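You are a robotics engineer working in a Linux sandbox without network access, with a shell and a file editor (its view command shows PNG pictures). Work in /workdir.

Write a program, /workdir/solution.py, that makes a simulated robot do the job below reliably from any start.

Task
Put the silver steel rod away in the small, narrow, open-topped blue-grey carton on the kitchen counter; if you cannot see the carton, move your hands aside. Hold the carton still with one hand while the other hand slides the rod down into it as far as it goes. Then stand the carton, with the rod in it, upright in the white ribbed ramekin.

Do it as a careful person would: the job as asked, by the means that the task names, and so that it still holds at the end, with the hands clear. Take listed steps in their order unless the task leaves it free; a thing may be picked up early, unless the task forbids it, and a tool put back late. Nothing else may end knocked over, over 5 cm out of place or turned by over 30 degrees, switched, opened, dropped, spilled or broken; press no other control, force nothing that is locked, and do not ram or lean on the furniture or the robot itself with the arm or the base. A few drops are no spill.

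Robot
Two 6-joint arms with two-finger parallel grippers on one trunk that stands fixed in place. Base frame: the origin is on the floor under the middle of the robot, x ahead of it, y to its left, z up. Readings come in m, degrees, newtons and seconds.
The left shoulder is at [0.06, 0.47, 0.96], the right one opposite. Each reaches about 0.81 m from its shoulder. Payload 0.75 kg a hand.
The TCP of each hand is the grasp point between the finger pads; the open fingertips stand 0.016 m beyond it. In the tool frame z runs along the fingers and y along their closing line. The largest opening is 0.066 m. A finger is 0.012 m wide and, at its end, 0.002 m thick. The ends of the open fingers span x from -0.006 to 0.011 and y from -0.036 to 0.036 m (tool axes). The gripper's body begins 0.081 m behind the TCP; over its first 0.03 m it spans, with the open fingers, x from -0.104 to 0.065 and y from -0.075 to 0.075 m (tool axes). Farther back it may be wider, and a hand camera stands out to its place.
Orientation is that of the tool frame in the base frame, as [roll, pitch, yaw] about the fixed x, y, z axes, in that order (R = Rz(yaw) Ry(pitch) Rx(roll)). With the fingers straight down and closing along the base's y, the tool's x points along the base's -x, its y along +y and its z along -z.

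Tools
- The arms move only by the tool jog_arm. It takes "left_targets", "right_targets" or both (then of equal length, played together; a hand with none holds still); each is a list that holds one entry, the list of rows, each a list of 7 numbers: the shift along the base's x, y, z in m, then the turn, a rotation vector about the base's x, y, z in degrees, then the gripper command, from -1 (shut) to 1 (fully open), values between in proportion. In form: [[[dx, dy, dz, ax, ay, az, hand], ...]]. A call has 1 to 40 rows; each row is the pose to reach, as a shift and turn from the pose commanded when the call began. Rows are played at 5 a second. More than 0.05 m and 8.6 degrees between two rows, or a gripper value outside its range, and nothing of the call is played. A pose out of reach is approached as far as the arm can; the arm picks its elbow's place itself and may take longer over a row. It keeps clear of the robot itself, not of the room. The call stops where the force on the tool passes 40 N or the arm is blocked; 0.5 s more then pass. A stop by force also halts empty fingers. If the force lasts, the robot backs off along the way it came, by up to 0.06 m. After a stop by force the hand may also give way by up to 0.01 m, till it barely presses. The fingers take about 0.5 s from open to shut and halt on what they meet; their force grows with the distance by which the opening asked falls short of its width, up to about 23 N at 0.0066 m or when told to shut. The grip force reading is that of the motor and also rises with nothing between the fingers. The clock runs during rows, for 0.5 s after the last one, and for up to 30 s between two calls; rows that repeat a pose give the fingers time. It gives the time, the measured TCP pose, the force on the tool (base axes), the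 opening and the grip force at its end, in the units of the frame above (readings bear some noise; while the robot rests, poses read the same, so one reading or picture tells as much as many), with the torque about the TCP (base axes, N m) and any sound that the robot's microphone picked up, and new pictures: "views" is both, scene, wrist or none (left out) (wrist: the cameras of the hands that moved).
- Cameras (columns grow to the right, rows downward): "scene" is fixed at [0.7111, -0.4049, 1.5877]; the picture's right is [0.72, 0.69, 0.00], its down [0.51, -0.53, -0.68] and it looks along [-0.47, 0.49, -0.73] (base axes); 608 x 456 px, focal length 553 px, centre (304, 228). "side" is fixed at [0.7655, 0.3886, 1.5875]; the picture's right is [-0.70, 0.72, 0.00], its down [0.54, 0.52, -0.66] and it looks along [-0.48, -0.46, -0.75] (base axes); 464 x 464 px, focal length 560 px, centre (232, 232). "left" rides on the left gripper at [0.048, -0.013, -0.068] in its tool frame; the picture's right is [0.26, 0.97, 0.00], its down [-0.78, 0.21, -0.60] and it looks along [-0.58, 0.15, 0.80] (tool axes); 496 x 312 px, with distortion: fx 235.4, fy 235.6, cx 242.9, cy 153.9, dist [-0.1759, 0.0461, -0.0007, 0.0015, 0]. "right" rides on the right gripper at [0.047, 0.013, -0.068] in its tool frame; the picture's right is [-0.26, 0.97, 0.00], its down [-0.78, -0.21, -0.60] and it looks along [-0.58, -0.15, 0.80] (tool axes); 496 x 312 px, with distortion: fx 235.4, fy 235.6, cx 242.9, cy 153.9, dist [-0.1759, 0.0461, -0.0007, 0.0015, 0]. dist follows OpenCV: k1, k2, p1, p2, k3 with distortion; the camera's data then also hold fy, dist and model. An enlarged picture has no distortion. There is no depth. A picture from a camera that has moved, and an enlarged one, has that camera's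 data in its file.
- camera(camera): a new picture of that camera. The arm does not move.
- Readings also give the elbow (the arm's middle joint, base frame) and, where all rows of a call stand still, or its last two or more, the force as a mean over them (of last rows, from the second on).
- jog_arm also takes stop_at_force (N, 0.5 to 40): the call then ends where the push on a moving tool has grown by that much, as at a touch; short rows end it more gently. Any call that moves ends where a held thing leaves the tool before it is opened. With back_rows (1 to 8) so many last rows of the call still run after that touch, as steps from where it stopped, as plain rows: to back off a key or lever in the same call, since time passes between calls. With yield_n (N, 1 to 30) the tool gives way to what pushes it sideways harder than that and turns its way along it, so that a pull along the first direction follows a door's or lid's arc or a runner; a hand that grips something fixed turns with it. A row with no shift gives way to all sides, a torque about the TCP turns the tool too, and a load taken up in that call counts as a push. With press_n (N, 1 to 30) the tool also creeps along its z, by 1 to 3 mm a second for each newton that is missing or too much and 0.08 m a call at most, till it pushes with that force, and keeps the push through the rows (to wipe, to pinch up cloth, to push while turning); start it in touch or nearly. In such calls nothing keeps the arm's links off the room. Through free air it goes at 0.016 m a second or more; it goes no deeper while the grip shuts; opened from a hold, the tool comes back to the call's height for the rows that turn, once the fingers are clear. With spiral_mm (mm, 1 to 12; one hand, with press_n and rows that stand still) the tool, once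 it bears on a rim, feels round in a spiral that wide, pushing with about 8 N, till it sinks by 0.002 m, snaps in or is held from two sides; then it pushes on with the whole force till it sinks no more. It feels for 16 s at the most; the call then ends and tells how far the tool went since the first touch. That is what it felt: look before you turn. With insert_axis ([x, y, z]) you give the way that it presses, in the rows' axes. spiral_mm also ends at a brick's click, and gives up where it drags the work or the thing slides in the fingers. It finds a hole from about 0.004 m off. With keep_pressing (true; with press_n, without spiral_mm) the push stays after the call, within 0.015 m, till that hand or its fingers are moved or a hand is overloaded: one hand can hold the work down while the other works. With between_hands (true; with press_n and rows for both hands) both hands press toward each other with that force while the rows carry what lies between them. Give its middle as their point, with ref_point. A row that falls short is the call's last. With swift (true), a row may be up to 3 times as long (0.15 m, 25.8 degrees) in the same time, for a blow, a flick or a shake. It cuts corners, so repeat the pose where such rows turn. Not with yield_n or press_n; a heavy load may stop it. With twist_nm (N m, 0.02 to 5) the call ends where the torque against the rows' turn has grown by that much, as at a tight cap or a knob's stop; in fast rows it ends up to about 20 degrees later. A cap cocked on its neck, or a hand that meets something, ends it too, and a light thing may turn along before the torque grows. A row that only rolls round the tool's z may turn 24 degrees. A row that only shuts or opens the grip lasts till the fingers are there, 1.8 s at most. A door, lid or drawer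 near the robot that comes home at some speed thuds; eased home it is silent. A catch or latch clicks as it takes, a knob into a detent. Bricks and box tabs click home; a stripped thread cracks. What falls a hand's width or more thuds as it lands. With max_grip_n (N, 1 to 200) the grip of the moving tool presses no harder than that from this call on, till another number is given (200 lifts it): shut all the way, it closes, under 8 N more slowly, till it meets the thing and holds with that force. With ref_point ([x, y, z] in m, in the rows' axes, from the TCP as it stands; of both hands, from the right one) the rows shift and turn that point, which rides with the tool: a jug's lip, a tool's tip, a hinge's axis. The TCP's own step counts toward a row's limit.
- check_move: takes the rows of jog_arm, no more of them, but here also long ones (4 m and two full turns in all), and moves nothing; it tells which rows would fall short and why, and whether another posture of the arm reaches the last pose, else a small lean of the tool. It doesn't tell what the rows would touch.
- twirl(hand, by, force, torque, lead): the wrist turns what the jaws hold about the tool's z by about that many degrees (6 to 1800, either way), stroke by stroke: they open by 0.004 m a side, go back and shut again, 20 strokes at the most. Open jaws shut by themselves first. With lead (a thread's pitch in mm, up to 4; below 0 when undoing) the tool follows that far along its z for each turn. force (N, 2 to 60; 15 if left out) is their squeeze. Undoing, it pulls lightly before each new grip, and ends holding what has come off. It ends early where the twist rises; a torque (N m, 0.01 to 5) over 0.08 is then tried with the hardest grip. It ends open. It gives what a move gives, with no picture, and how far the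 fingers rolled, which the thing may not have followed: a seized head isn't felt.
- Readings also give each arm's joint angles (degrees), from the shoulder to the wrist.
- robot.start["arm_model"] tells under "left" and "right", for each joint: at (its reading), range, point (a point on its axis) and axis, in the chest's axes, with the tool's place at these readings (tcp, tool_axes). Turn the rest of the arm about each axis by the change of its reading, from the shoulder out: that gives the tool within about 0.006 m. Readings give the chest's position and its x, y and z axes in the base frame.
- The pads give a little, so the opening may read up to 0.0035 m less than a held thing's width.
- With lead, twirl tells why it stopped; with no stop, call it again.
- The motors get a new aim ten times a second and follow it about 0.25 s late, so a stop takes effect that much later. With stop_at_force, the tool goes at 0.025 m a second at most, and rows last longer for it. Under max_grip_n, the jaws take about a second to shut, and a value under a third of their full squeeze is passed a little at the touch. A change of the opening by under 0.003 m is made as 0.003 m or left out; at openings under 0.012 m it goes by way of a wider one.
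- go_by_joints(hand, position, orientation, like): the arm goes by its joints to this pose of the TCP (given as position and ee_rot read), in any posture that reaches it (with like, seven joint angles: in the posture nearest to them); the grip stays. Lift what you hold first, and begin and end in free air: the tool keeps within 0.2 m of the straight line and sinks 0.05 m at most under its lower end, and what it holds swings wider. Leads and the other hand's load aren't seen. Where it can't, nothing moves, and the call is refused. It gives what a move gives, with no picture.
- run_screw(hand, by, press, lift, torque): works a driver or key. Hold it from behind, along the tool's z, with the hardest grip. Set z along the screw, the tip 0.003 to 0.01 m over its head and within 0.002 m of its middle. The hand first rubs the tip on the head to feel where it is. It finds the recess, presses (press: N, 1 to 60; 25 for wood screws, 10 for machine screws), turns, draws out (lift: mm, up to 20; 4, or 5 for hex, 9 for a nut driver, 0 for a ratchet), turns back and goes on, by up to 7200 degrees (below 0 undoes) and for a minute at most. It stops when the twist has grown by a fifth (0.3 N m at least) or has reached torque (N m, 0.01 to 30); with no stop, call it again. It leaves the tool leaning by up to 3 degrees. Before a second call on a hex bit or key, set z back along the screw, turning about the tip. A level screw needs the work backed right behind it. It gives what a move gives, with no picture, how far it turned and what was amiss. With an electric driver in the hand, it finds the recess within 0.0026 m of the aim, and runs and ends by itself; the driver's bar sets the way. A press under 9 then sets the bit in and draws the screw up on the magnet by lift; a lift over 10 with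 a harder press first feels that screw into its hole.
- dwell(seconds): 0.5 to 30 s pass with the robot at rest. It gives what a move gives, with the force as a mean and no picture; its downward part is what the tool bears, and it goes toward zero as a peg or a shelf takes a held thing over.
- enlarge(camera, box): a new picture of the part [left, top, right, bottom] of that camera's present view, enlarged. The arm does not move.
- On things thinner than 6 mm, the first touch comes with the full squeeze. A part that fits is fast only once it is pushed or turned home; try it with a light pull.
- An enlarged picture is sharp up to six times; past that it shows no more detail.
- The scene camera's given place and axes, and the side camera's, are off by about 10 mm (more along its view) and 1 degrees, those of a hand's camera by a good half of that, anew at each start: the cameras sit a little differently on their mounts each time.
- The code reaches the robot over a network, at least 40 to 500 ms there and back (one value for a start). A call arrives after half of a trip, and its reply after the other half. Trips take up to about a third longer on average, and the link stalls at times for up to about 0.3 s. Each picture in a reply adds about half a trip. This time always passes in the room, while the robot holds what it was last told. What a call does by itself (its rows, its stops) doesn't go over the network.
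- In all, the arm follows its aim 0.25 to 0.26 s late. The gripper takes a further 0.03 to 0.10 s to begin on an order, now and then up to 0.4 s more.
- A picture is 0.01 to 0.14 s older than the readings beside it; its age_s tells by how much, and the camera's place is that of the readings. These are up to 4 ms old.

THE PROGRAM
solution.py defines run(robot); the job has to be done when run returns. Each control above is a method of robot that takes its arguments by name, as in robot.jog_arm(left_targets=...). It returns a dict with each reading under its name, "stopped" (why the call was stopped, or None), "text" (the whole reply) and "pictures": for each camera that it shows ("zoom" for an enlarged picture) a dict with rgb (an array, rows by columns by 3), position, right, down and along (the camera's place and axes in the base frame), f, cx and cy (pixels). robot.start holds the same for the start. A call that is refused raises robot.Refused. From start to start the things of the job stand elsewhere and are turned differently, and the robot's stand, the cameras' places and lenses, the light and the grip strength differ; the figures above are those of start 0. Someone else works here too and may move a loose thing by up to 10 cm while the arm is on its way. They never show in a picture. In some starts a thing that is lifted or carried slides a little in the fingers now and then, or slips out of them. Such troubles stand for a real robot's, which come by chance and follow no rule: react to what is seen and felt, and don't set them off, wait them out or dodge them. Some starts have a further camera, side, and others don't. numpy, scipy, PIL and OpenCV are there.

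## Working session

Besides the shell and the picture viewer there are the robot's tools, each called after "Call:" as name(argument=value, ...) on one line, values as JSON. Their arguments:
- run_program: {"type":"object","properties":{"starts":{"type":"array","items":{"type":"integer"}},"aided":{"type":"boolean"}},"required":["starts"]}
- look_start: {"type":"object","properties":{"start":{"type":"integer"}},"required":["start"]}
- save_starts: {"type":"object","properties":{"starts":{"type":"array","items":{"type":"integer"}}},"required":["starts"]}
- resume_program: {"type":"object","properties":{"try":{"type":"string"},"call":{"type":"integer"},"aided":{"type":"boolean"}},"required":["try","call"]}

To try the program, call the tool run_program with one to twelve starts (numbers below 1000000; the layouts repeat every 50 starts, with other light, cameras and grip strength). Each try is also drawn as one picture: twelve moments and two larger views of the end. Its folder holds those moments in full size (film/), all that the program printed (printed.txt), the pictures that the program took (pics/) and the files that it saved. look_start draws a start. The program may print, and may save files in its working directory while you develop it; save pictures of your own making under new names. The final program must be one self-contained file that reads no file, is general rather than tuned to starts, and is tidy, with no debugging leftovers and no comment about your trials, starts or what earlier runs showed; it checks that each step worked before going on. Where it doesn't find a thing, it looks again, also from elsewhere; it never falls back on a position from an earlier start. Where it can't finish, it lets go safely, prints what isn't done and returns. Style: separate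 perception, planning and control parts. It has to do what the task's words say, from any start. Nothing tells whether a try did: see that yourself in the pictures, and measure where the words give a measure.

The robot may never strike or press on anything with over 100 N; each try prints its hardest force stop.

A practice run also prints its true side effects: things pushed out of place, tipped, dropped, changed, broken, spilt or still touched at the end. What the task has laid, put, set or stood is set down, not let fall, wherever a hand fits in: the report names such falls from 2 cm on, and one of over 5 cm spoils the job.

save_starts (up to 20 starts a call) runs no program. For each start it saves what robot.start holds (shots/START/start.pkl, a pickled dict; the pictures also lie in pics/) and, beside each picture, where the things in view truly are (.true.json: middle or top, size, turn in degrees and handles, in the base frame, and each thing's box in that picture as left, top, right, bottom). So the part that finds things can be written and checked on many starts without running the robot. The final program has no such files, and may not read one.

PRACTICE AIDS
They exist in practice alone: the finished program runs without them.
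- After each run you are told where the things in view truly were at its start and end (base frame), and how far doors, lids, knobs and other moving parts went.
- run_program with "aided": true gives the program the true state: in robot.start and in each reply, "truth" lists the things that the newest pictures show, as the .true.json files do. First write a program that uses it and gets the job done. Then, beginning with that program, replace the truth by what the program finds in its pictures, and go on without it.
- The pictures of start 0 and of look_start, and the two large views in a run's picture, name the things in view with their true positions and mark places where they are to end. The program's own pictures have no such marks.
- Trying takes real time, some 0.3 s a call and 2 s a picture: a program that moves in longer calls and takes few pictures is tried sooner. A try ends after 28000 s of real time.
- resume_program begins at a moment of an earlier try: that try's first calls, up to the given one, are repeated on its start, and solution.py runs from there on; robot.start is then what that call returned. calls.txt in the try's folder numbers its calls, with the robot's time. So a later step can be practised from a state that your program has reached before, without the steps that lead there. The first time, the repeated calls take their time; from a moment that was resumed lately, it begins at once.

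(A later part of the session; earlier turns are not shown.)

```bash
cd /workdir && ls -la . src dev runs && cat src/p1_geometry.py
```

```text
.:
total 76
drwxr-xr-x  9 agent agent  4096 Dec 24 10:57 .
drwxr-xr-x 22 root  root   4096 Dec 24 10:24 ..
drwxr-xr-x  2 agent agent  4096 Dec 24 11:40 dev
-rw-r--r--  1 agent agent   254 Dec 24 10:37 mk.py
drwxr-xr-x  2 agent agent  4096 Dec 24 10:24 pics
drwxr-xr-x 32 agent agent  4096 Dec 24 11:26 runs
-rw-r--r--  1 agent agent   724 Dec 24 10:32 sheet.py
drwxr-xr-x 42 agent agent  4096 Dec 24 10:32 shots
-rw-r--r--  1 agent agent 25058 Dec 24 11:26 solution.py
drwxr-xr-x  2 agent agent  4096 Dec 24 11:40 src
drwxr-xr-x  3 agent agent  4096 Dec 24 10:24 start0
-rw-r--r--  1 agent agent   541 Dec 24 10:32 tab.py
drwxr-xr-x  2 agent agent  4096 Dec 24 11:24 view

dev:
total 3600
drwxr-xr-x 2 agent agent   4096 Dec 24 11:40 .
drwxr-xr-x 9 agent agent   4096 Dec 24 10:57 ..
-rw-r--r-- 1 agent agent   1857 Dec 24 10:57 devlog.py
-rw-r--r-- 1 agent agent  30383 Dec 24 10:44 e0.pkl
-rw-r--r-- 1 agent agent  31101 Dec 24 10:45 e4.pkl
-rw-r--r-- 1 agent agent  30383 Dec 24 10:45 e7.pkl
-rw-r--r-- 1 agent agent   2352 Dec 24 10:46 kin.py
-rw-r--r-- 1 agent agent   2681 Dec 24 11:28 lib.py
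-rw-r--r-- 1 agent agent 924086 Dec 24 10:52 m0.pkl
-rw-r--r-- 1 agent agent 928551 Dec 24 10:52 m4.pkl
-rw-r--r-- 1 agent agent 926320 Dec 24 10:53 m7.pkl
-rw-r--r-- 1 agent agent 658031 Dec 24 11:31 matches.pkl
-rw-r--r-- 1 agent agent   4205 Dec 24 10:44 reg.py
-rw-r--r-- 1 agent agent    462 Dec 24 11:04 showdbg.py
-rw-r--r-- 1 agent agent    514 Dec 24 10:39 t1.py
-rw-r--r-- 1 agent agent    748 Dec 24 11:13 t10.py
-rw-r--r-- 1 agent agent    258 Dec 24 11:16 t11.py
-rw-r--r-- 1 agent agent    346 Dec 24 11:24 t12.py
-rw-r--r-- 1 agent agent    877 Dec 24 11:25 t13.py
-rw-r--r-- 1 agent agent    900 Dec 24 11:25 t14.py
-rw-r--r-- 1 agent agent    963 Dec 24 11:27 t15.py
-rw-r--r-- 1 agent agent    565 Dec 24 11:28 t16.py
-rw-r--r-- 1 agent agent    680 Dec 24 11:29 t17.py
-rw-r--r-- 1 agent agent   1761 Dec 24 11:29 t18.py
-rw-r--r-- 1 agent agent    792 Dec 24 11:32 t19.py
-rw-r--r-- 1 agent agent   1038 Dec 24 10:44 t2.py
-rw-r--r-- 1 agent agent   1224 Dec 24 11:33 t20.py
-rw-r--r-- 1 agent agent    588 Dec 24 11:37 t21.py
-rw-r--r-- 1 agent agent    702 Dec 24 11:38 t22.py
-rw-r--r-- 1 agent agent   1057 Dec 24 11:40 t23.py
-rw-r--r-- 1 agent agent   2169 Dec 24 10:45 t3.py
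-rw-r--r-- 1 agent agent   1545 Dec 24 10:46 t4.py
-rw-r--r-- 1 agent agent    618 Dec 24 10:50 t5.py
-rw-r--r-- 1 agent agent   1907 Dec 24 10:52 t6.py
-rw-r--r-- 1 agent agent   2010 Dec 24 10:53 t7.py
-rw-r--r-- 1 agent agent   1329 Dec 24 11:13 t8.py
-rw-r--r-- 1 agent agent    510 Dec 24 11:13 t9.py
-rw-r--r-- 1 agent agent   3525 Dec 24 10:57 task_a.py
-rw-r--r-- 1 agent agent   1845 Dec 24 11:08 task_b.py
-rw-r--r-- 1 agent agent   1326 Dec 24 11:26 task_c.py
-rw-r--r-- 1 agent agent    497 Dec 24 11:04 vs.py

runs:
total 128
drwxr-xr-x 32 agent agent 4096 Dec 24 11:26 .
drwxr-xr-x  9 agent agent 4096 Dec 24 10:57 ..
drwxr-xr-x  4 agent agent 4096 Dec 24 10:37 003_start0
drwxr-xr-x  4 agent agent 4096 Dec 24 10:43 004_start0
drwxr-xr-x  4 agent agent 4096 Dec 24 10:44 004_start4
drwxr-xr-x  4 agent agent 4096 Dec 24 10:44 004_start7
drwxr-xr-x  4 agent agent 4096 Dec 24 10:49 005_start0
drwxr-xr-x  4 agent agent 4096 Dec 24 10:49 005_start7
drwxr-xr-x  4 agent agent 4096 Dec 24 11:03 006_start24
drwxr-xr-x  4 agent agent 4096 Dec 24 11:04 006_start36
drwxr-xr-x  4 agent agent 4096 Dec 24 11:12 007_start0
drwxr-xr-x  4 agent agent 4096 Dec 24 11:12 007_start1
drwxr-xr-x  4 agent agent 4096 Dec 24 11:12 007_start2
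drwxr-xr-x  4 agent agent 4096 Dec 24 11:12 007_start3
drwxr-xr-x  4 agent agent 4096 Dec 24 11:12 007_start5
drwxr-xr-x  4 agent agent 4096 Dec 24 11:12 007_start8
drwxr-xr-x  4 agent agent 4096 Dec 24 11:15 008_start0
drwxr-xr-x  4 agent agent 4096 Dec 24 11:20 009_start0
drwxr-xr-x  4 agent agent 4096 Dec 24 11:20 009_start3
drwxr-xr-x  4 agent agent 4096 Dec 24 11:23 010_start10
drwxr-xr-x  4 agent agent 4096 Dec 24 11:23 010_start11
drwxr-xr-x  4 agent agent 4096 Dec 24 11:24 010_start12
drwxr-xr-x  4 agent agent 4096 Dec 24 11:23 010_start13
drwxr-xr-x  4 agent agent 4096 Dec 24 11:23 010_start14
drwxr-xr-x  4 agent agent 4096 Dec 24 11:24 010_start15
drwxr-xr-x  4 agent agent 4096 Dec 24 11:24 010_start16
drwxr-xr-x  4 agent agent 4096 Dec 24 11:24 010_start17
drwxr-xr-x  4 agent agent 4096 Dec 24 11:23 010_start4
drwxr-xr-x  4 agent agent 4096 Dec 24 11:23 010_start6
drwxr-xr-x  4 agent agent 4096 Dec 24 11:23 010_start7
drwxr-xr-x  4 agent agent 4096 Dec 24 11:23 010_start9
drwxr-xr-x  4 agent agent 4096 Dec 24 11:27 011_start15

src:
total 64
drwxr-xr-x 2 agent agent  4096 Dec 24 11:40 .
drwxr-xr-x 9 agent agent  4096 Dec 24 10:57 ..
-rw-r--r-- 1 agent agent  7531 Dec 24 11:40 p1_geometry.py
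-rw-r--r-- 1 agent agent  9929 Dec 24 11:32 p2a_calib.py
-rw-r--r-- 1 agent agent 11653 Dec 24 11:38 p2b_things.py
-rw-r--r-- 1 agent agent 13528 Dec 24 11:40 p3_planning.py
-rw-r--r-- 1 agent agent  6287 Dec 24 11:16 p4_control.py
"""Put the steel rod into its carton and stand the carton in the ramekin.

The arms' readings are off by some degrees, so the robot first calibrates itself: it matches
the counter's grain between the scene camera and the hand cameras. Things are then located by
fitting their shapes to the pictures. The right hand holds the carton, the left slides the rod
in, and the right carries both to the ramekin. After any mishap it looks again and replans.

Poses are 4 x 4 matrices in the base frame; lengths are in metres.
"""
from copy import copy
from dataclasses import dataclass, field, replace
from functools import cached_property
from itertools import islice, product

import cv2
import numpy as np
from scipy.optimize import least_squares
from scipy.spatial.distance import cdist
from scipy.spatial.transform import Rotation

# ======================================================================================
# Geometry and kinematics
# ======================================================================================

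COUNTER_Z = 0.89
# Carton frame: origin in the middle of its base, x along its wide side, z toward its mouth.
CARTON_SIZE = np.array([0.032, 0.022, 0.070])
CARTON_LIP, CARTON_FLOOR, CARTON_STRIPE = 0.0017, 0.004, 0.047
# Rod frame: origin at its blunt head, z toward its tapered tip.
ROD_LENGTH, ROD_RADIUS = 0.120, 0.0055
ROD_PROFILE = ([0, 0.062, 0.066, 0.108, 0.120], [0.0055, 0.0055, 0.0042, 0.0042, 0.0026])  # radius along it
RAMEKIN_RADIUS, RAMEKIN_MOUTH, RAMEKIN_FOOT = 0.0445, 0.040, 0.042
RAMEKIN_HEIGHT, RAMEKIN_FLOOR = 0.046, 0.008

HANDS = ("left", "right")
SHOULDER = {"left": np.array([0.06, 0.47, 0.96]), "right": np.array([0.06, -0.47, 0.96])}
UPPER_ARM, FOREARM, WRIST_TO_TCP = 0.3059, 0.3, 0.2
FINGERTIP, MAX_OPENING = 0.016, 0.066
PAD = np.array([0.004, 0, 0.009])  # where the fingers pinch, in the tool frame
WRIST_TO_TOOL = np.array([[0.0, 0, 1], [0, 1, 0], [-1, 0, 0]])
X, Y, UP = np.eye(3)


def unit(v):
    return v / np.linalg.norm(v, axis=-1, keepdims=True)


def turn(axis, angle):
    """Rotation matrix about the x, y or z axis (0, 1 or 2), by an angle in radians."""
    i, j = (axis + 1) % 3, (axis + 2) % 3
    matrix = np.eye(3)
    matrix[i, i] = matrix[j, j] = np.cos(angle)
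    matrix[j, i], matrix[i, j] = np.sin(angle), -np.sin(angle)
    return matrix


def frame(position=(0, 0, 0), axes=np.eye(3)):
    pose = np.eye(4)
    pose[:3, :3], pose[:3, 3] = axes, position
    return pose


def twist(steps):
    """Poses from steps of six numbers: a shift and a rotation vector."""
    steps = np.asarray(steps, float)
    poses = np.broadcast_to(np.eye(4), steps.shape[:-1] + (4, 4)).copy()
    poses[..., :3, :3] = Rotation.from_rotvec(steps[..., 3:]).as_matrix()
    poses[..., :3, 3] = steps[..., :3]
    return poses


def difference(start, end):
    """Shift and rotation vector, in base axes, that lead from one pose to another."""
    return end[:3, 3] - start[:3, 3], Rotation.from_matrix(end[:3, :3] @ start[:3, :3].T).as_rotvec()


def blend(start, end, share):
    shift, rotation = difference(start, end)
    axes = Rotation.from_rotvec(share * rotation).as_matrix() @ start[:3, :3]
    return frame(start[:3, 3] + share * shift, axes)


def shifted(pose, shift):
    return frame(pose[:3, 3] + shift, pose[:3, :3])


def place(pose, points):
    """Points given in the frame of a pose, in base coordinates."""
    return np.asarray(points) @ pose[:3, :3].T + pose[:3, 3]


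def heading_of(direction):
    return np.degrees(np.arctan2(direction[1], direction[0]))


def tilt_of(pose):
    return np.degrees(np.arccos(np.clip(pose[2, 2], -1, 1)))


def standing(position, yaw):
    return frame(position, turn(2, np.radians(yaw)))


def tool_pose(position, heading, pitch):
    """Fingers that point toward `heading`, `pitch` degrees below level, and close level."""
    return frame(position, turn(2, np.radians(heading)) @ turn(1, np.radians(pitch)) @ WRIST_TO_TOOL)


def forward(hand, joints):
    """Tool pose for the joints: base, shoulder, elbow, forearm roll, wrist pitch, wrist roll."""
    upper = turn(2, joints[0]) @ turn(1, joints[1])
    fore = upper @ turn(1, joints[2])
    wrist = fore @ turn(0, joints[3]) @ turn(1, joints[4]) @ turn(0, joints[5])
    position = SHOULDER[hand] + UPPER_ARM * upper[:, 0] + FOREARM * fore[:, 0] + WRIST_TO_TCP * wrist[:, 0]
    return frame(position, wrist @ WRIST_TO_TOOL)


def inverse(hand, pose):
    """Joints for a tool pose, with the elbow up. Out of reach, the elbow comes out straight."""
    reach = pose[:3, 3] - WRIST_TO_TCP * pose[:3, 2] - SHOULDER[hand]
    span = np.linalg.norm(reach)
    base = np.arctan2(reach[1], reach[0])
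    rise = np.arccos(np.clip((span ** 2 + UPPER_ARM ** 2 - FOREARM ** 2) / (2 * span * UPPER_ARM), -1, 1))
    shoulder = -np.arcsin(reach[2] / span) - rise
    elbow = np.arccos(np.clip((span ** 2 - UPPER_ARM ** 2 - FOREARM ** 2) / (2 * UPPER_ARM * FOREARM), -1, 1))
    m = (turn(2, base) @ turn(1, shoulder + elbow)).T @ pose[:3, :3] @ WRIST_TO_TOOL.T
    return np.array([base, shoulder, elbow, np.arctan2(m[1, 0], -m[2, 0]),
                     np.arccos(np.clip(m[0, 0], -1, 1)), np.arctan2(m[0, 1], m[0, 2])])


def read_pose(reply, hand):
    axes = Rotation.from_euler("xyz", reply[f"{hand}_ee_rot"], degrees=True).as_matrix()
    return frame(reply[f"{hand}_position"], axes)


# Bodies are rows of (x, y, z, radius): balls that together cover a thing.

def balls(start, end, count):
    return np.linspace(start, end, count)


def placed(pose, body):
    return np.column_stack([place(pose, body[:, :3]), body[:, 3]])


def joined(*bodies):
    return np.vstack([np.zeros((0, 4))] + [body for body in bodies if body is not None])


CARTON_BODY = joined(*(balls([x, 0, 0.012, 0.012], [x, 0, 0.060, 0.012], 5) for x in (-0.006, 0.006)))
ROD_BODY = balls([0, 0, ROD_RADIUS, ROD_RADIUS], [0, 0, ROD_LENGTH - ROD_RADIUS, ROD_RADIUS], 12)
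RAMEKIN_BODY = np.array([[0.040 * np.cos(a), 0.040 * np.sin(a), z, 0.006]
                         for a in np.radians(np.arange(0, 360, 15)) for z in (0.008, 0.019, 0.030, 0.040)])
FINGER_BODY = np.vstack([np.stack([balls([0.002, 0.003, 0.011, 0.004], [-0.015, 0.017, -0.054, 0.012], 7),
                                   balls([0.006, 0.003, 0.011, 0.004], [0.017, 0.017, -0.054, 0.012], 7)],
                                  1).reshape(-1, 4), [0, 0.017, -0.068, 0.018]])
PALM_BODY = joined(balls([0, -0.057, -0.088, 0.023], [0, 0.057, -0.088, 0.023], 6),
                   balls([-0.045, 0, -0.112, 0.020], [-0.087, 0, -0.113, 0.030], 2),
                   balls([0.030, 0, -0.086, 0.016], [0.048, 0, -0.080, 0.021], 2),
                   balls([-0.008, 0, -0.125, 0.033], [0, 0, -0.200, 0.038], 3))
FINGER_BALLS, FINGERTIP_BALLS = 2 * len(FINGER_BODY), 12


def arm_body(hand, joints, opening):
    """Fingers, palm and forearm in base coordinates, in order from the fingertips back."""
    tool = forward(hand, joints)
    finger = FINGER_BODY + [0, opening / 2, 0, 0]
    fingers = np.stack([finger, finger * [1, -1, 1, 1]], 1).reshape(-1, 4)
    elbow = SHOULDER[hand] + UPPER_ARM * (turn(2, joints[0]) @ turn(1, joints[1]))[:, 0]
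    wrist = place(tool, -WRIST_TO_TCP * UP)
    return joined(placed(tool, joined(fingers, PALM_BODY)), balls([*wrist, 0.04], [*elbow, 0.04], 7)[1:])


def gap(body, others):
    """Least distance between the surfaces of two bodies."""
    if not len(others):
        return np.inf
    return (cdist(body[:, :3], others[:, :3]) - body[:, 3:] - others[:, 3]).min()
```

```bash
cd /workdir && cat src/p2a_calib.py
```

```text
# ======================================================================================
# Perception: pictures and self-calibration
# ======================================================================================

class View:
    """A picture and its camera, whose frame has x to the right, y down and z along the view."""

    def __init__(self, picture, name):
        self.name = name
        self.rgb = picture["rgb"]
        self.focal = np.array([picture["f"], picture.get("fy", picture["f"])])
        self.centre = np.array([picture["cx"], picture["cy"]]) - 0.5
        self.distortion = np.array(picture.get("dist", np.zeros(5)), float)
        axes = np.column_stack([picture["right"], picture["down"], picture["along"]])
        self.told = frame(picture["position"], Rotation.from_matrix(axes).as_matrix())
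        self.pose = self.told
        self.joints = None
        self.hidden_by = joined()  # body of whatever may stand in the way
        self.tint = 0.0  # blueness of the counter as this camera renders it
        self._features = {}

    def local(self, points):
        return (points - self.pose[:3, 3]) @ self.pose[:3, :3]

    def project(self, points):
        local = self.local(points)
        depth = np.maximum(local[..., 2], 1e-3)
        x, y = local[..., 0] / depth, local[..., 1] / depth
        if self.distortion.any():
            k1, k2, p1, p2, _ = self.distortion
            r2 = np.minimum(x * x + y * y, 4)
            radial = 1 + k1 * r2 + k2 * r2 * r2
            x, y = (x * radial + 2 * p1 * x * y + p2 * (r2 + 2 * x * x),
                    y * radial + 2 * p2 * x * y + p1 * (r2 + 2 * y * y))
        return np.stack([x, y], -1) * self.focal + self.centre

    def rays(self, pixels):
        """Unit directions, in the camera's frame, through the pixels."""
        matrix = np.array([[self.focal[0], 0, self.centre[0]], [0, self.focal[1], self.centre[1]], [0, 0, 1]])
        flat = cv2.undistortPoints(np.asarray(pixels, float).reshape(-1, 1, 2), matrix, self.distortion)[:, 0]
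        return unit(np.column_stack([flat, np.ones(len(flat))]))

    def inside(self, pixels, margin=1):
        size = np.array(self.rgb.shape[1::-1])
        return ((pixels >= margin) & (pixels <= size - 1 - margin)).all(-1)

    @cached_property
    def _range(self):
        """For every fourth pixel, how far the view is free."""
        rows, cols = self.rgb.shape[:2]
        pixels = np.stack(np.meshgrid(np.arange(0, cols + 3, 4), np.arange(0, rows + 3, 4)), -1)
        centres = self.local(self.hidden_by[:, :3])
        along = self.rays(pixels) @ centres.T
        hit = ((centres ** 2).sum(1) - along ** 2 < self.hidden_by[:, 3] ** 2) & (along > 0)
        return np.where(hit, along, 9).min(1, initial=9).reshape(pixels.shape[:2])

    def sees(self, points):
        pixels, local = self.project(points), self.local(points)
        inside = self.inside(pixels, 2) & (local[..., 2] > 0.01)
        cells = np.rint(np.where(inside[..., None], pixels, 0) / 4).astype(int)
        return inside & (np.linalg.norm(local, axis=-1) < self._range[cells[..., 1], cells[..., 0]])

    def scale(self, point):
        """Pixels per metre at a point."""
        return self.focal[0] / np.linalg.norm(self.local(point))

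    def features(self, softness):
        """The picture's features, blurred by about so many pixels."""
        level = max(0, round(2 * np.log2(softness / 0.7)))
        if 0 not in self._features:
            self._features[0] = features_of(self.rgb, self.tint)
        if level not in self._features:
            self._features[level] = blur(self._features[0], 0.7 * 2 ** (level / 2))
        return self._features[level]


def on_plane(camera, rays, height=COUNTER_Z):
    """Where rays of a camera meet a level plane."""
    directions = rays @ camera[:3, :3].T
    return camera[:3, 3] + directions * ((height - camera[2, 3]) / directions[:, 2])[:, None]


def sample(image, pixels):
    """Interpolated values of an image at an array of pixel positions."""
    flat = pixels.reshape(-1, pixels.shape[-2], 2).astype(np.float32)
    values = [cv2.remap(image, part, None, cv2.INTER_LINEAR, borderMode=cv2.BORDER_REPLICATE)
              for part in np.array_split(flat, len(flat) // 30000 + 1)]
    return np.concatenate(values).reshape(pixels.shape[:-1] + image.shape[2:])


def blur(image, sigma):
    return cv2.GaussianBlur(image, (0, 0), sigma)


def brightness(rgb):
    return np.log(cv2.cvtColor(rgb, cv2.COLOR_RGB2GRAY).astype(np.float32) + 10)


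def blueness(rgb):
    smooth = blur(rgb.astype(np.float32), 0.8) + 10
    return np.log(smooth[..., 2] / smooth[..., 0])


def features_of(rgb, tint):
    """Per pixel: the direction of lines, as cosine and sine of twice its angle, and the blueness."""
    grey = 16 * np.sqrt(blur(rgb.astype(np.float32), 0.8).mean(2) + 4)
    across, down = cv2.Scharr(grey, -1, 1, 0) / 32, cv2.Scharr(grey, -1, 0, 1) / 32
    energy = across ** 2 + down ** 2
    energy += 0.5 * blur(energy, 3) + 1.5
    blue = np.clip((blueness(rgb) - tint) / 0.3, -0.3, 1)
    return np.dstack([(down ** 2 - across ** 2) / energy, -2 * across * down / energy, blue])


MAP_STEP = 0.001
MAP_POINTS = np.stack(np.meshgrid(np.arange(0.2, 0.95, MAP_STEP), np.arange(-0.65, 0.6, MAP_STEP),
                                  [COUNTER_Z], indexing="ij"), -1)[:, :, 0].astype(np.float32)


def grain_map(view):
    """The counter's grain as seen from straight above, and where the view shows any."""
    pixels = view.project(MAP_POINTS)
    top = sample(brightness(view.rgb), pixels)
    seen = view.inside(pixels) & (top > np.log(50))
    grain = blur(top, 1.2) - blur(top, 4)
    return seen * grain / (np.sqrt(blur(grain * grain, 6)) + 0.01), seen


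def match_grain(view, reference, search, half=14):
    """Pairs of counter points: where the view puts a patch of grain and where the reference has it."""
    grain, seen = grain_map(view)
    usable = cv2.erode(seen.astype(np.uint8), np.ones((2 * half + 1,) * 2, np.uint8)) & reference[1]
    wide = half + search
    cells = np.argwhere(usable[wide:-wide:20, wide:-wide:20]) * 20 + wide
    distance = np.linalg.norm(MAP_POINTS[tuple(cells.T)] - view.pose[:3, 3], axis=1)
    pairs = []
    for i, j in cells[np.argsort(distance)[:250]]:
        fit = cv2.matchTemplate(reference[0][i - wide:i + wide + 1, j - wide:j + wide + 1],
                                grain[i - half:i + half + 1, j - half:j + half + 1], cv2.TM_CCOEFF_NORMED)
        _, best, _, (col, row) = cv2.minMaxLoc(fit)
        if best > 0.4 and 0 < row < 2 * search and 0 < col < 2 * search:
            fine = [0.5 * (a - b) / (a - 2 * best + b - 1e-9)
                    for a, b in (fit[[row - 1, row + 1], col], fit[row, [col - 1, col + 1]])]
            shift = MAP_STEP * np.array([row + fine[0] - search, col + fine[1] - search, 0])
            pairs.append([MAP_POINTS[i, j], MAP_POINTS[i, j] + shift])
    return np.array(pairs).reshape(-1, 2, 3)


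def register(view, reference):
    """Rays of the view and the points of the reference that they show, or None."""
    for search, tolerance in ((55, 2.5), (8, 1.2), (4, 1.0)):
        pairs = match_grain(view, reference, search)
        if len(pairs) < 8:
            return None
        _, agree = cv2.findHomography(*(pairs[:, k, :2] / MAP_STEP for k in (0, 1)), cv2.RANSAC,
                                      tolerance, maxIters=5000)
        pairs = pairs[agree[:, 0] > 0]
        if len(pairs) < 8:
            return None
        rays, points = unit(view.local(pairs[:, 0])), pairs[:, 1]

        def misfit(step):
            miss = on_plane(view.pose @ twist(step), rays) - points
            return np.r_[miss[:, :2].ravel() / MAP_STEP, 20 * step[:3], 5 * step[3:]]

        view.pose = view.pose @ twist(least_squares(misfit, np.zeros(6), loss="soft_l1").x)
    if len(pairs) < 30:
        return None
    some = np.linspace(0, len(rays) - 1, min(len(rays), 50)).astype(int)
    return rays[some], points[some]


class Calibration:
    """The errors of the scene camera's pose and of each arm's joint zeros and camera mount."""

    SCENE_SPREAD = [0.010] * 3 + [0.012] * 3
    ARM_SPREAD = [0.015, 0.01, 0.01, 0.05, 0.05, 0.05] + [0.006] * 6
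    SPREAD = np.array(SCENE_SPREAD + 2 * ARM_SPREAD)
    FIRST = {"left": 6, "right": 18}
    RAY_NOISE = 0.004

    def __init__(self):
        self.errors = np.zeros(len(self.SPREAD))
        self.matches = []

    def joint_errors(self, hand):
        return self.errors[self.FIRST[hand]:][:6]

    def camera_pose(self, view):
        if view.joints is None:
            return view.told @ twist(self.errors[:6])
        mount = np.linalg.solve(forward(view.name, view.joints), view.told)
        mount = mount @ twist(self.errors[self.FIRST[view.name] + 6:][:6])
        return forward(view.name, view.joints + self.joint_errors(view.name)) @ mount

    def learn(self, scene, views):
        """Match hand views to a scene view and fit all errors to every match so far."""
        reference = grain_map(scene)
        for view in views:
            match = register(view, reference)
            if match is not None:
                self.matches.append((view, match[0], unit(scene.local(match[1]))))

        def misfit(errors):
            self.errors = errors
            scene_pose, misses = self.camera_pose(scene), [errors / self.SPREAD]
            for view, rays, scene_rays in self.matches:
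                seen = place(np.linalg.inv(self.camera_pose(view)), on_plane(scene_pose, scene_rays))
                misses.append((unit(seen) - rays).ravel() / self.RAY_NOISE)
            return np.concatenate(misses)

        self.errors = least_squares(misfit, self.errors, x_scale=self.SPREAD).x
        for view in [scene, *views]:
            view.pose = self.camera_pose(view)

    def matched(self, hand):
        return sum(view.name == hand for view, _, _ in self.matches)
```

```bash
cd /workdir && cat src/p2b_things.py
```

```text
# ======================================================================================
# Perception: the three things
# ======================================================================================

# An outline tells what a thing should look like from an eye point, in the thing's own frame.
# Each row is a point, a direction, the weight of a line in that direction and that of blueness.

def marks(points, direction, line=0.0, blue=0.0):
    points = np.reshape(points, (-1, 3))
    return np.column_stack([points, np.broadcast_to(direction, points.shape),
                            np.broadcast_to([line, blue], (len(points), 2))])


def spaced(start, end, spacing=0.005):
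    count = max(2, round(np.linalg.norm(end - start) / spacing))
    return start + np.outer((np.arange(count) + 0.5) / count, end - start)


def carton_outline(eye):
    half, middle = CARTON_SIZE / 2, CARTON_SIZE[2] / 2 * UP
    faces = {(axis, sign): sign * (eye - middle)[axis] > half[axis] for axis in range(3) for sign in (-1, 1)}
    rows = []
    for axis, first, second in product(range(3), (-1, 1), (-1, 1)):
        a, b = (axis + 1) % 3, (axis + 2) % 3
        along, out = np.eye(3)[axis], first * np.eye(3)[a] + second * np.eye(3)[b]
        edge = spaced(middle + (out - along) * half, middle + (out + along) * half)
        shown = int(faces[a, first]) + int(faces[b, second])
        if shown == 1:
            aside = unit(np.cross(along, eye - edge[0]))
            aside *= 0.0012 * np.sign(aside @ out)
            rows += [marks(edge, along, line=1), marks(edge - aside, along, blue=1), marks(edge + aside, along, blue=-1)]
        elif shown == 2:
            rows.append(marks(edge, along, line=0.4))
    for axis, sign in product(range(2), (-1, 1)):
        along, out = np.eye(3)[1 - axis], sign * np.eye(3)[axis]
        if faces[axis, sign]:
            stripe = spaced((out - along) * half, (out + along) * half) + CARTON_STRIPE * UP
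            rows.append(marks(stripe, along, line=1))
        if faces[2, 1]:
            lip = spaced((out - along) * (half - CARTON_LIP), (out + along) * (half - CARTON_LIP))
            rows.append(marks(lip + 2 * middle, along, line=0.6))
    return np.vstack(rows)


def rod_outline(eye):
    aside = unit(np.cross(UP, eye))
    heights = spaced(0 * UP, ROD_LENGTH * UP, 0.003)
    radii = np.interp(heights[:, 2], *ROD_PROFILE)[:, None]
    rows = [marks(heights + lane * radii * aside, UP, line=0.6, blue=0.4) for lane in (-0.45, 0.45)]
    for side in (-aside, aside):
        rows += [marks(heights + 0.95 * radii * side, UP, line=1, blue=0.2),
                 marks(heights + (radii + 0.0015) * side, UP, line=-0.8, blue=-0.6)]
    for end, out, radius in ((0, -1, ROD_PROFILE[1][0]), (ROD_LENGTH, 1, ROD_PROFILE[1][-1])):
        across = spaced(-radius * aside, radius * aside, 0.002) + end * UP
        rows += [marks(across + out * beyond * UP, UP, line=-1, blue=-0.5) for beyond in (0.002, 0.005, 0.008)]
        rows += [marks(across - out * within * UP, UP, line=0.7, blue=0.5) for within in (0.002, 0.005, 0.008)]
    return np.vstack(rows)


def ramekin_outline(eye):
    angles = np.radians(np.arange(0, 360, 6))
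    out = np.column_stack([np.cos(angles), np.sin(angles), 0 * angles])
    along = np.cross(UP, out)
    near = out @ eye > RAMEKIN_RADIUS
    rim = (RAMEKIN_HEIGHT - 0.001) * UP
    rows = [marks((RAMEKIN_RADIUS * out + rim)[~near], along[~near], line=1),
            marks(RAMEKIN_MOUTH * out + rim, along, line=1),
            marks((RAMEKIN_FOOT * out + 0.002 * UP)[near], along[near], line=1),
            marks((RAMEKIN_RADIUS - 0.002) * out[~near] + rim, UP, blue=1),
            marks((RAMEKIN_RADIUS + 0.003) * out[~near] + rim, UP, blue=-1)]
    return np.vstack(rows)


def evidence(view, outline, poses, softness):
    """How well each pose of an outline fits a view; `softness` is a blur in metres."""
    points = np.einsum("pij,nj->pni", poses[:, :3, :3], outline[:, :3]) + poses[:, None, :3, 3]
    pixels = view.project(points)
    ahead = view.project(points[0] + 1e-3 * outline[:, 3:6] @ poses[0, :3, :3].T) - pixels[0]
    angles = 2 * np.arctan2(ahead[:, 1], ahead[:, 0])
    weights = np.column_stack([outline[:, 6] * np.cos(angles), outline[:, 6] * np.sin(angles), outline[:, 7]])
    features = view.features(softness * view.scale(points[0].mean(0)))
    return np.einsum("pnc,nc->p", sample(features, pixels), weights)


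@dataclass
class Fit:
    pose: np.ndarray
    quality: float  # share of the visible outline that the pictures confirm
    seen: float  # how many whole outlines the views show together

    @property
    def merit(self):
        return self.quality * self.seen / (self.seen + 0.3)


def fit(thing, views, pose, spread, axes=np.eye(3), finest=0.0004):
    """The best pose near a guess. `spread` is its doubt, as shifts and turns along the axes."""
    random, spread = np.random.default_rng(0), np.array(spread, float)
    reach = np.array([1, 1, 1, *[thing.middle[2]] * 3])
    softness = max((spread * reach).max(), 2 * finest)
    while True:
        outlines, seen, weight = [], 0, 0
        for view in views:
            whole = thing.outline(np.linalg.solve(pose, view.pose)[:3, 3])
            shown = whole[view.sees(place(pose, whole[:, :3]))]
            if len(shown) > len(whole) / 10:
                outlines.append((view, shown))
                seen += len(shown) / len(whole)
                weight += shown[:, 6:].clip(0).sum()
        if not outlines:
            return Fit(pose, 0.0, 0.0)
        steps = random.normal(size=(150, 6)) * np.minimum(spread, softness / reach)
        steps[0] = 0
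        pivot = frame(place(pose, thing.middle), axes)
        poses = pivot @ twist(steps) @ np.linalg.solve(pivot, pose)
        scores = sum(evidence(view, shown, poses, max(softness / 2, finest)) for view, shown in outlines)
        if softness < finest:
            return Fit(poses[scores.argmax()], scores.max() / weight, seen)
        pose = pivot @ twist(steps[np.argsort(scores)[-5:]].mean(0)) @ np.linalg.solve(pivot, pose)
        softness *= 0.72


SEARCH_STEP = 2 * MAP_STEP
SEARCH_POINTS = MAP_POINTS[20:640:2, 180:1160:2]
KERNEL_Y, KERNEL_X = np.meshgrid(*[SEARCH_STEP * np.arange(-45, 46)] * 2)
KERNEL_RADIUS = np.hypot(KERNEL_X, KERNEL_Y)


def top_view(views, height):
    """The features on a level plane above the counter, averaged over the views that show it."""
    points = SEARCH_POINTS + np.float32(height * UP)
    total, count = 0, 0.5
    for view in views:
        seen = view.sees(points)[..., None]
        total = total + seen * features_of(sample(view.rgb, view.project(points)), view.tint)
        count = count + seen
    return np.float32(total / count)


def mean_over(image, region):
    return cv2.filter2D(image, -1, np.float32(region / region.sum()))


def peaks(response, count):
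    highest = cv2.dilate(response, np.ones((21, 21), np.uint8))
    cells = np.argwhere((response == highest) & (response > 0.01))
    return [tuple(cell) for cell in cells[np.argsort(-response[tuple(cells.T)])[:count]]]


def carton_sightings(views):
    blue = top_view(views, 0.02)[..., 2].clip(0)
    around = mean_over(blue, (KERNEL_RADIUS > 0.04) & (KERNEL_RADIUS < 0.07))
    response = mean_over(blue, KERNEL_RADIUS < 0.012) - 2 * around
    return [[standing(SEARCH_POINTS[cell], yaw) for yaw in range(0, 180, 45)] for cell in peaks(response, 3)]


def rod_sightings(views):
    top = top_view(views, ROD_RADIUS)
    headings, responses = np.radians(np.arange(0, 180, 5)), []
    for heading in headings:
        along = np.abs(KERNEL_X * np.cos(heading) + KERNEL_Y * np.sin(heading))
        aside = np.abs(KERNEL_Y * np.cos(heading) - KERNEL_X * np.sin(heading))
        lines = top @ np.float32([-np.cos(2 * heading), np.sin(2 * heading), 0])
        lines = lines + top[..., 2].clip(0, 0.3)
        body = mean_over(lines, (along < ROD_LENGTH / 2) & (aside < ROD_RADIUS))
        beyond = mean_over(lines, (along > 0.065) & (along < 0.09) & (aside < ROD_RADIUS))
        beside = mean_over(lines, (along < ROD_LENGTH / 2) & (aside > 0.009) & (aside < 0.02))
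        responses.append(body - beyond.clip(0) - beside.clip(0))
    best = headings[np.argmax(responses, 0)]
    return [[lying_rod(SEARCH_POINTS[cell], best[cell] + flip) for flip in (0, np.pi)]
            for cell in peaks(np.max(responses, 0), 5)]


def lying_rod(middle, heading):
    axes = turn(2, heading) @ turn(1, np.pi / 2)
    return frame([*middle[:2], COUNTER_Z + ROD_RADIUS] - ROD_LENGTH / 2 * axes[:, 2], axes)


def ramekin_sightings(views):
    top = top_view(views, RAMEKIN_HEIGHT)
    ring = np.abs(KERNEL_RADIUS - (RAMEKIN_RADIUS + RAMEKIN_MOUTH) / 2) < 0.004
    angle = 2 * np.arctan2(KERNEL_Y, KERNEL_X)
    response = sum(cv2.filter2D(top[..., k], -1, np.float32(ring * wave / ring.sum()))
                   for k, wave in enumerate((np.cos(angle), -np.sin(angle))))
    return [[standing(SEARCH_POINTS[cell], 0)] for cell in peaks(response, 3)]


@dataclass(frozen=True, eq=False)
class Thing:
    name: str
    outline: callable
    sightings: callable  # for each place where it may be, some poses to try
    body: np.ndarray
    middle: np.ndarray


CARTON = Thing("carton", carton_outline, carton_sightings, CARTON_BODY, CARTON_SIZE[2] / 2 * UP)
ROD = Thing("rod", rod_outline, rod_sightings, ROD_BODY, ROD_LENGTH / 2 * UP)
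RAMEKIN = Thing("ramekin", ramekin_outline, ramekin_sightings, RAMEKIN_BODY, RAMEKIN_HEIGHT / 2 * UP)


def sharpest(views, point, count=4):
    """The views that show a point best."""
    shown = [view for view in views if view.sees(point + 0.015 * UP)]
    return sorted(shown, key=lambda view: -view.scale(point))[:count]


def on_counter(thing, shift, turning=0.15):
    """The doubt in the pose of a thing that rests on the counter."""
    return [shift, shift, 0, 0, 0, 0 if thing is RAMEKIN else turning]


def best_fit(thing, views, guesses, spread):
    return max((fit(thing, views, guess, spread) for guess in guesses), key=lambda found: found.merit)


# ======================================================================================
# Perception: the rest of the counter
# ======================================================================================

def sort_pixels(view):
    """The pixels that show the counter's speckled stone, and those that show something dark or blue."""
    grey = blur(brightness(view.rgb), 0.8)
    speckle = np.abs(grey - blur(grey, 1.6))
    busy = cv2.medianBlur(np.uint8(np.minimum(4000 * speckle, 255)), 7) > 32
    grey, blue = blur(grey, 1.5), blur(blueness(view.rgb), 1.5) - view.tint
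    stone = cv2.morphologyEx(np.uint8(busy & (blue < 0.08) & (grey > np.log(45))), cv2.MORPH_OPEN, np.ones((9, 9)))
    usual = np.median(grey[stone > 0]) if stone.any() else 0
    return np.dstack([stone, (grey < usual - 0.7) | ((blue > 0.25) & (grey < usual))])


def map_counter(views):
    """The x of the counter's front edge, and the feet of whatever stands tall on the counter."""
    grid = MAP_POINTS[:620:10, 150:1150:10]
    points = grid[:, :, None] + np.outer([0, 0.05, 0.06, 0.07, 0.08, 0.09], UP)
    votes, count = 0, 0
    for view in views:
        seen = view.sees(points)[..., None]
        votes = votes + seen * sample(sort_pixels(view), view.project(points)).astype(int)
        count = count + seen
    bare = votes[:, :, 0, 0] >= 0.5 * count[:, :, 0, 0]
    foreign = (votes[:, :, 1:, 1] > np.maximum(1, 0.6 * count[:, :, 1:, 0])).any(2)
    front = grid[np.argmax(bare[:, 40:80].mean(1) > 0.6), 0, 0]
    return front, grid[foreign & ~bare & (grid[..., 0] > front + 0.03)]
```

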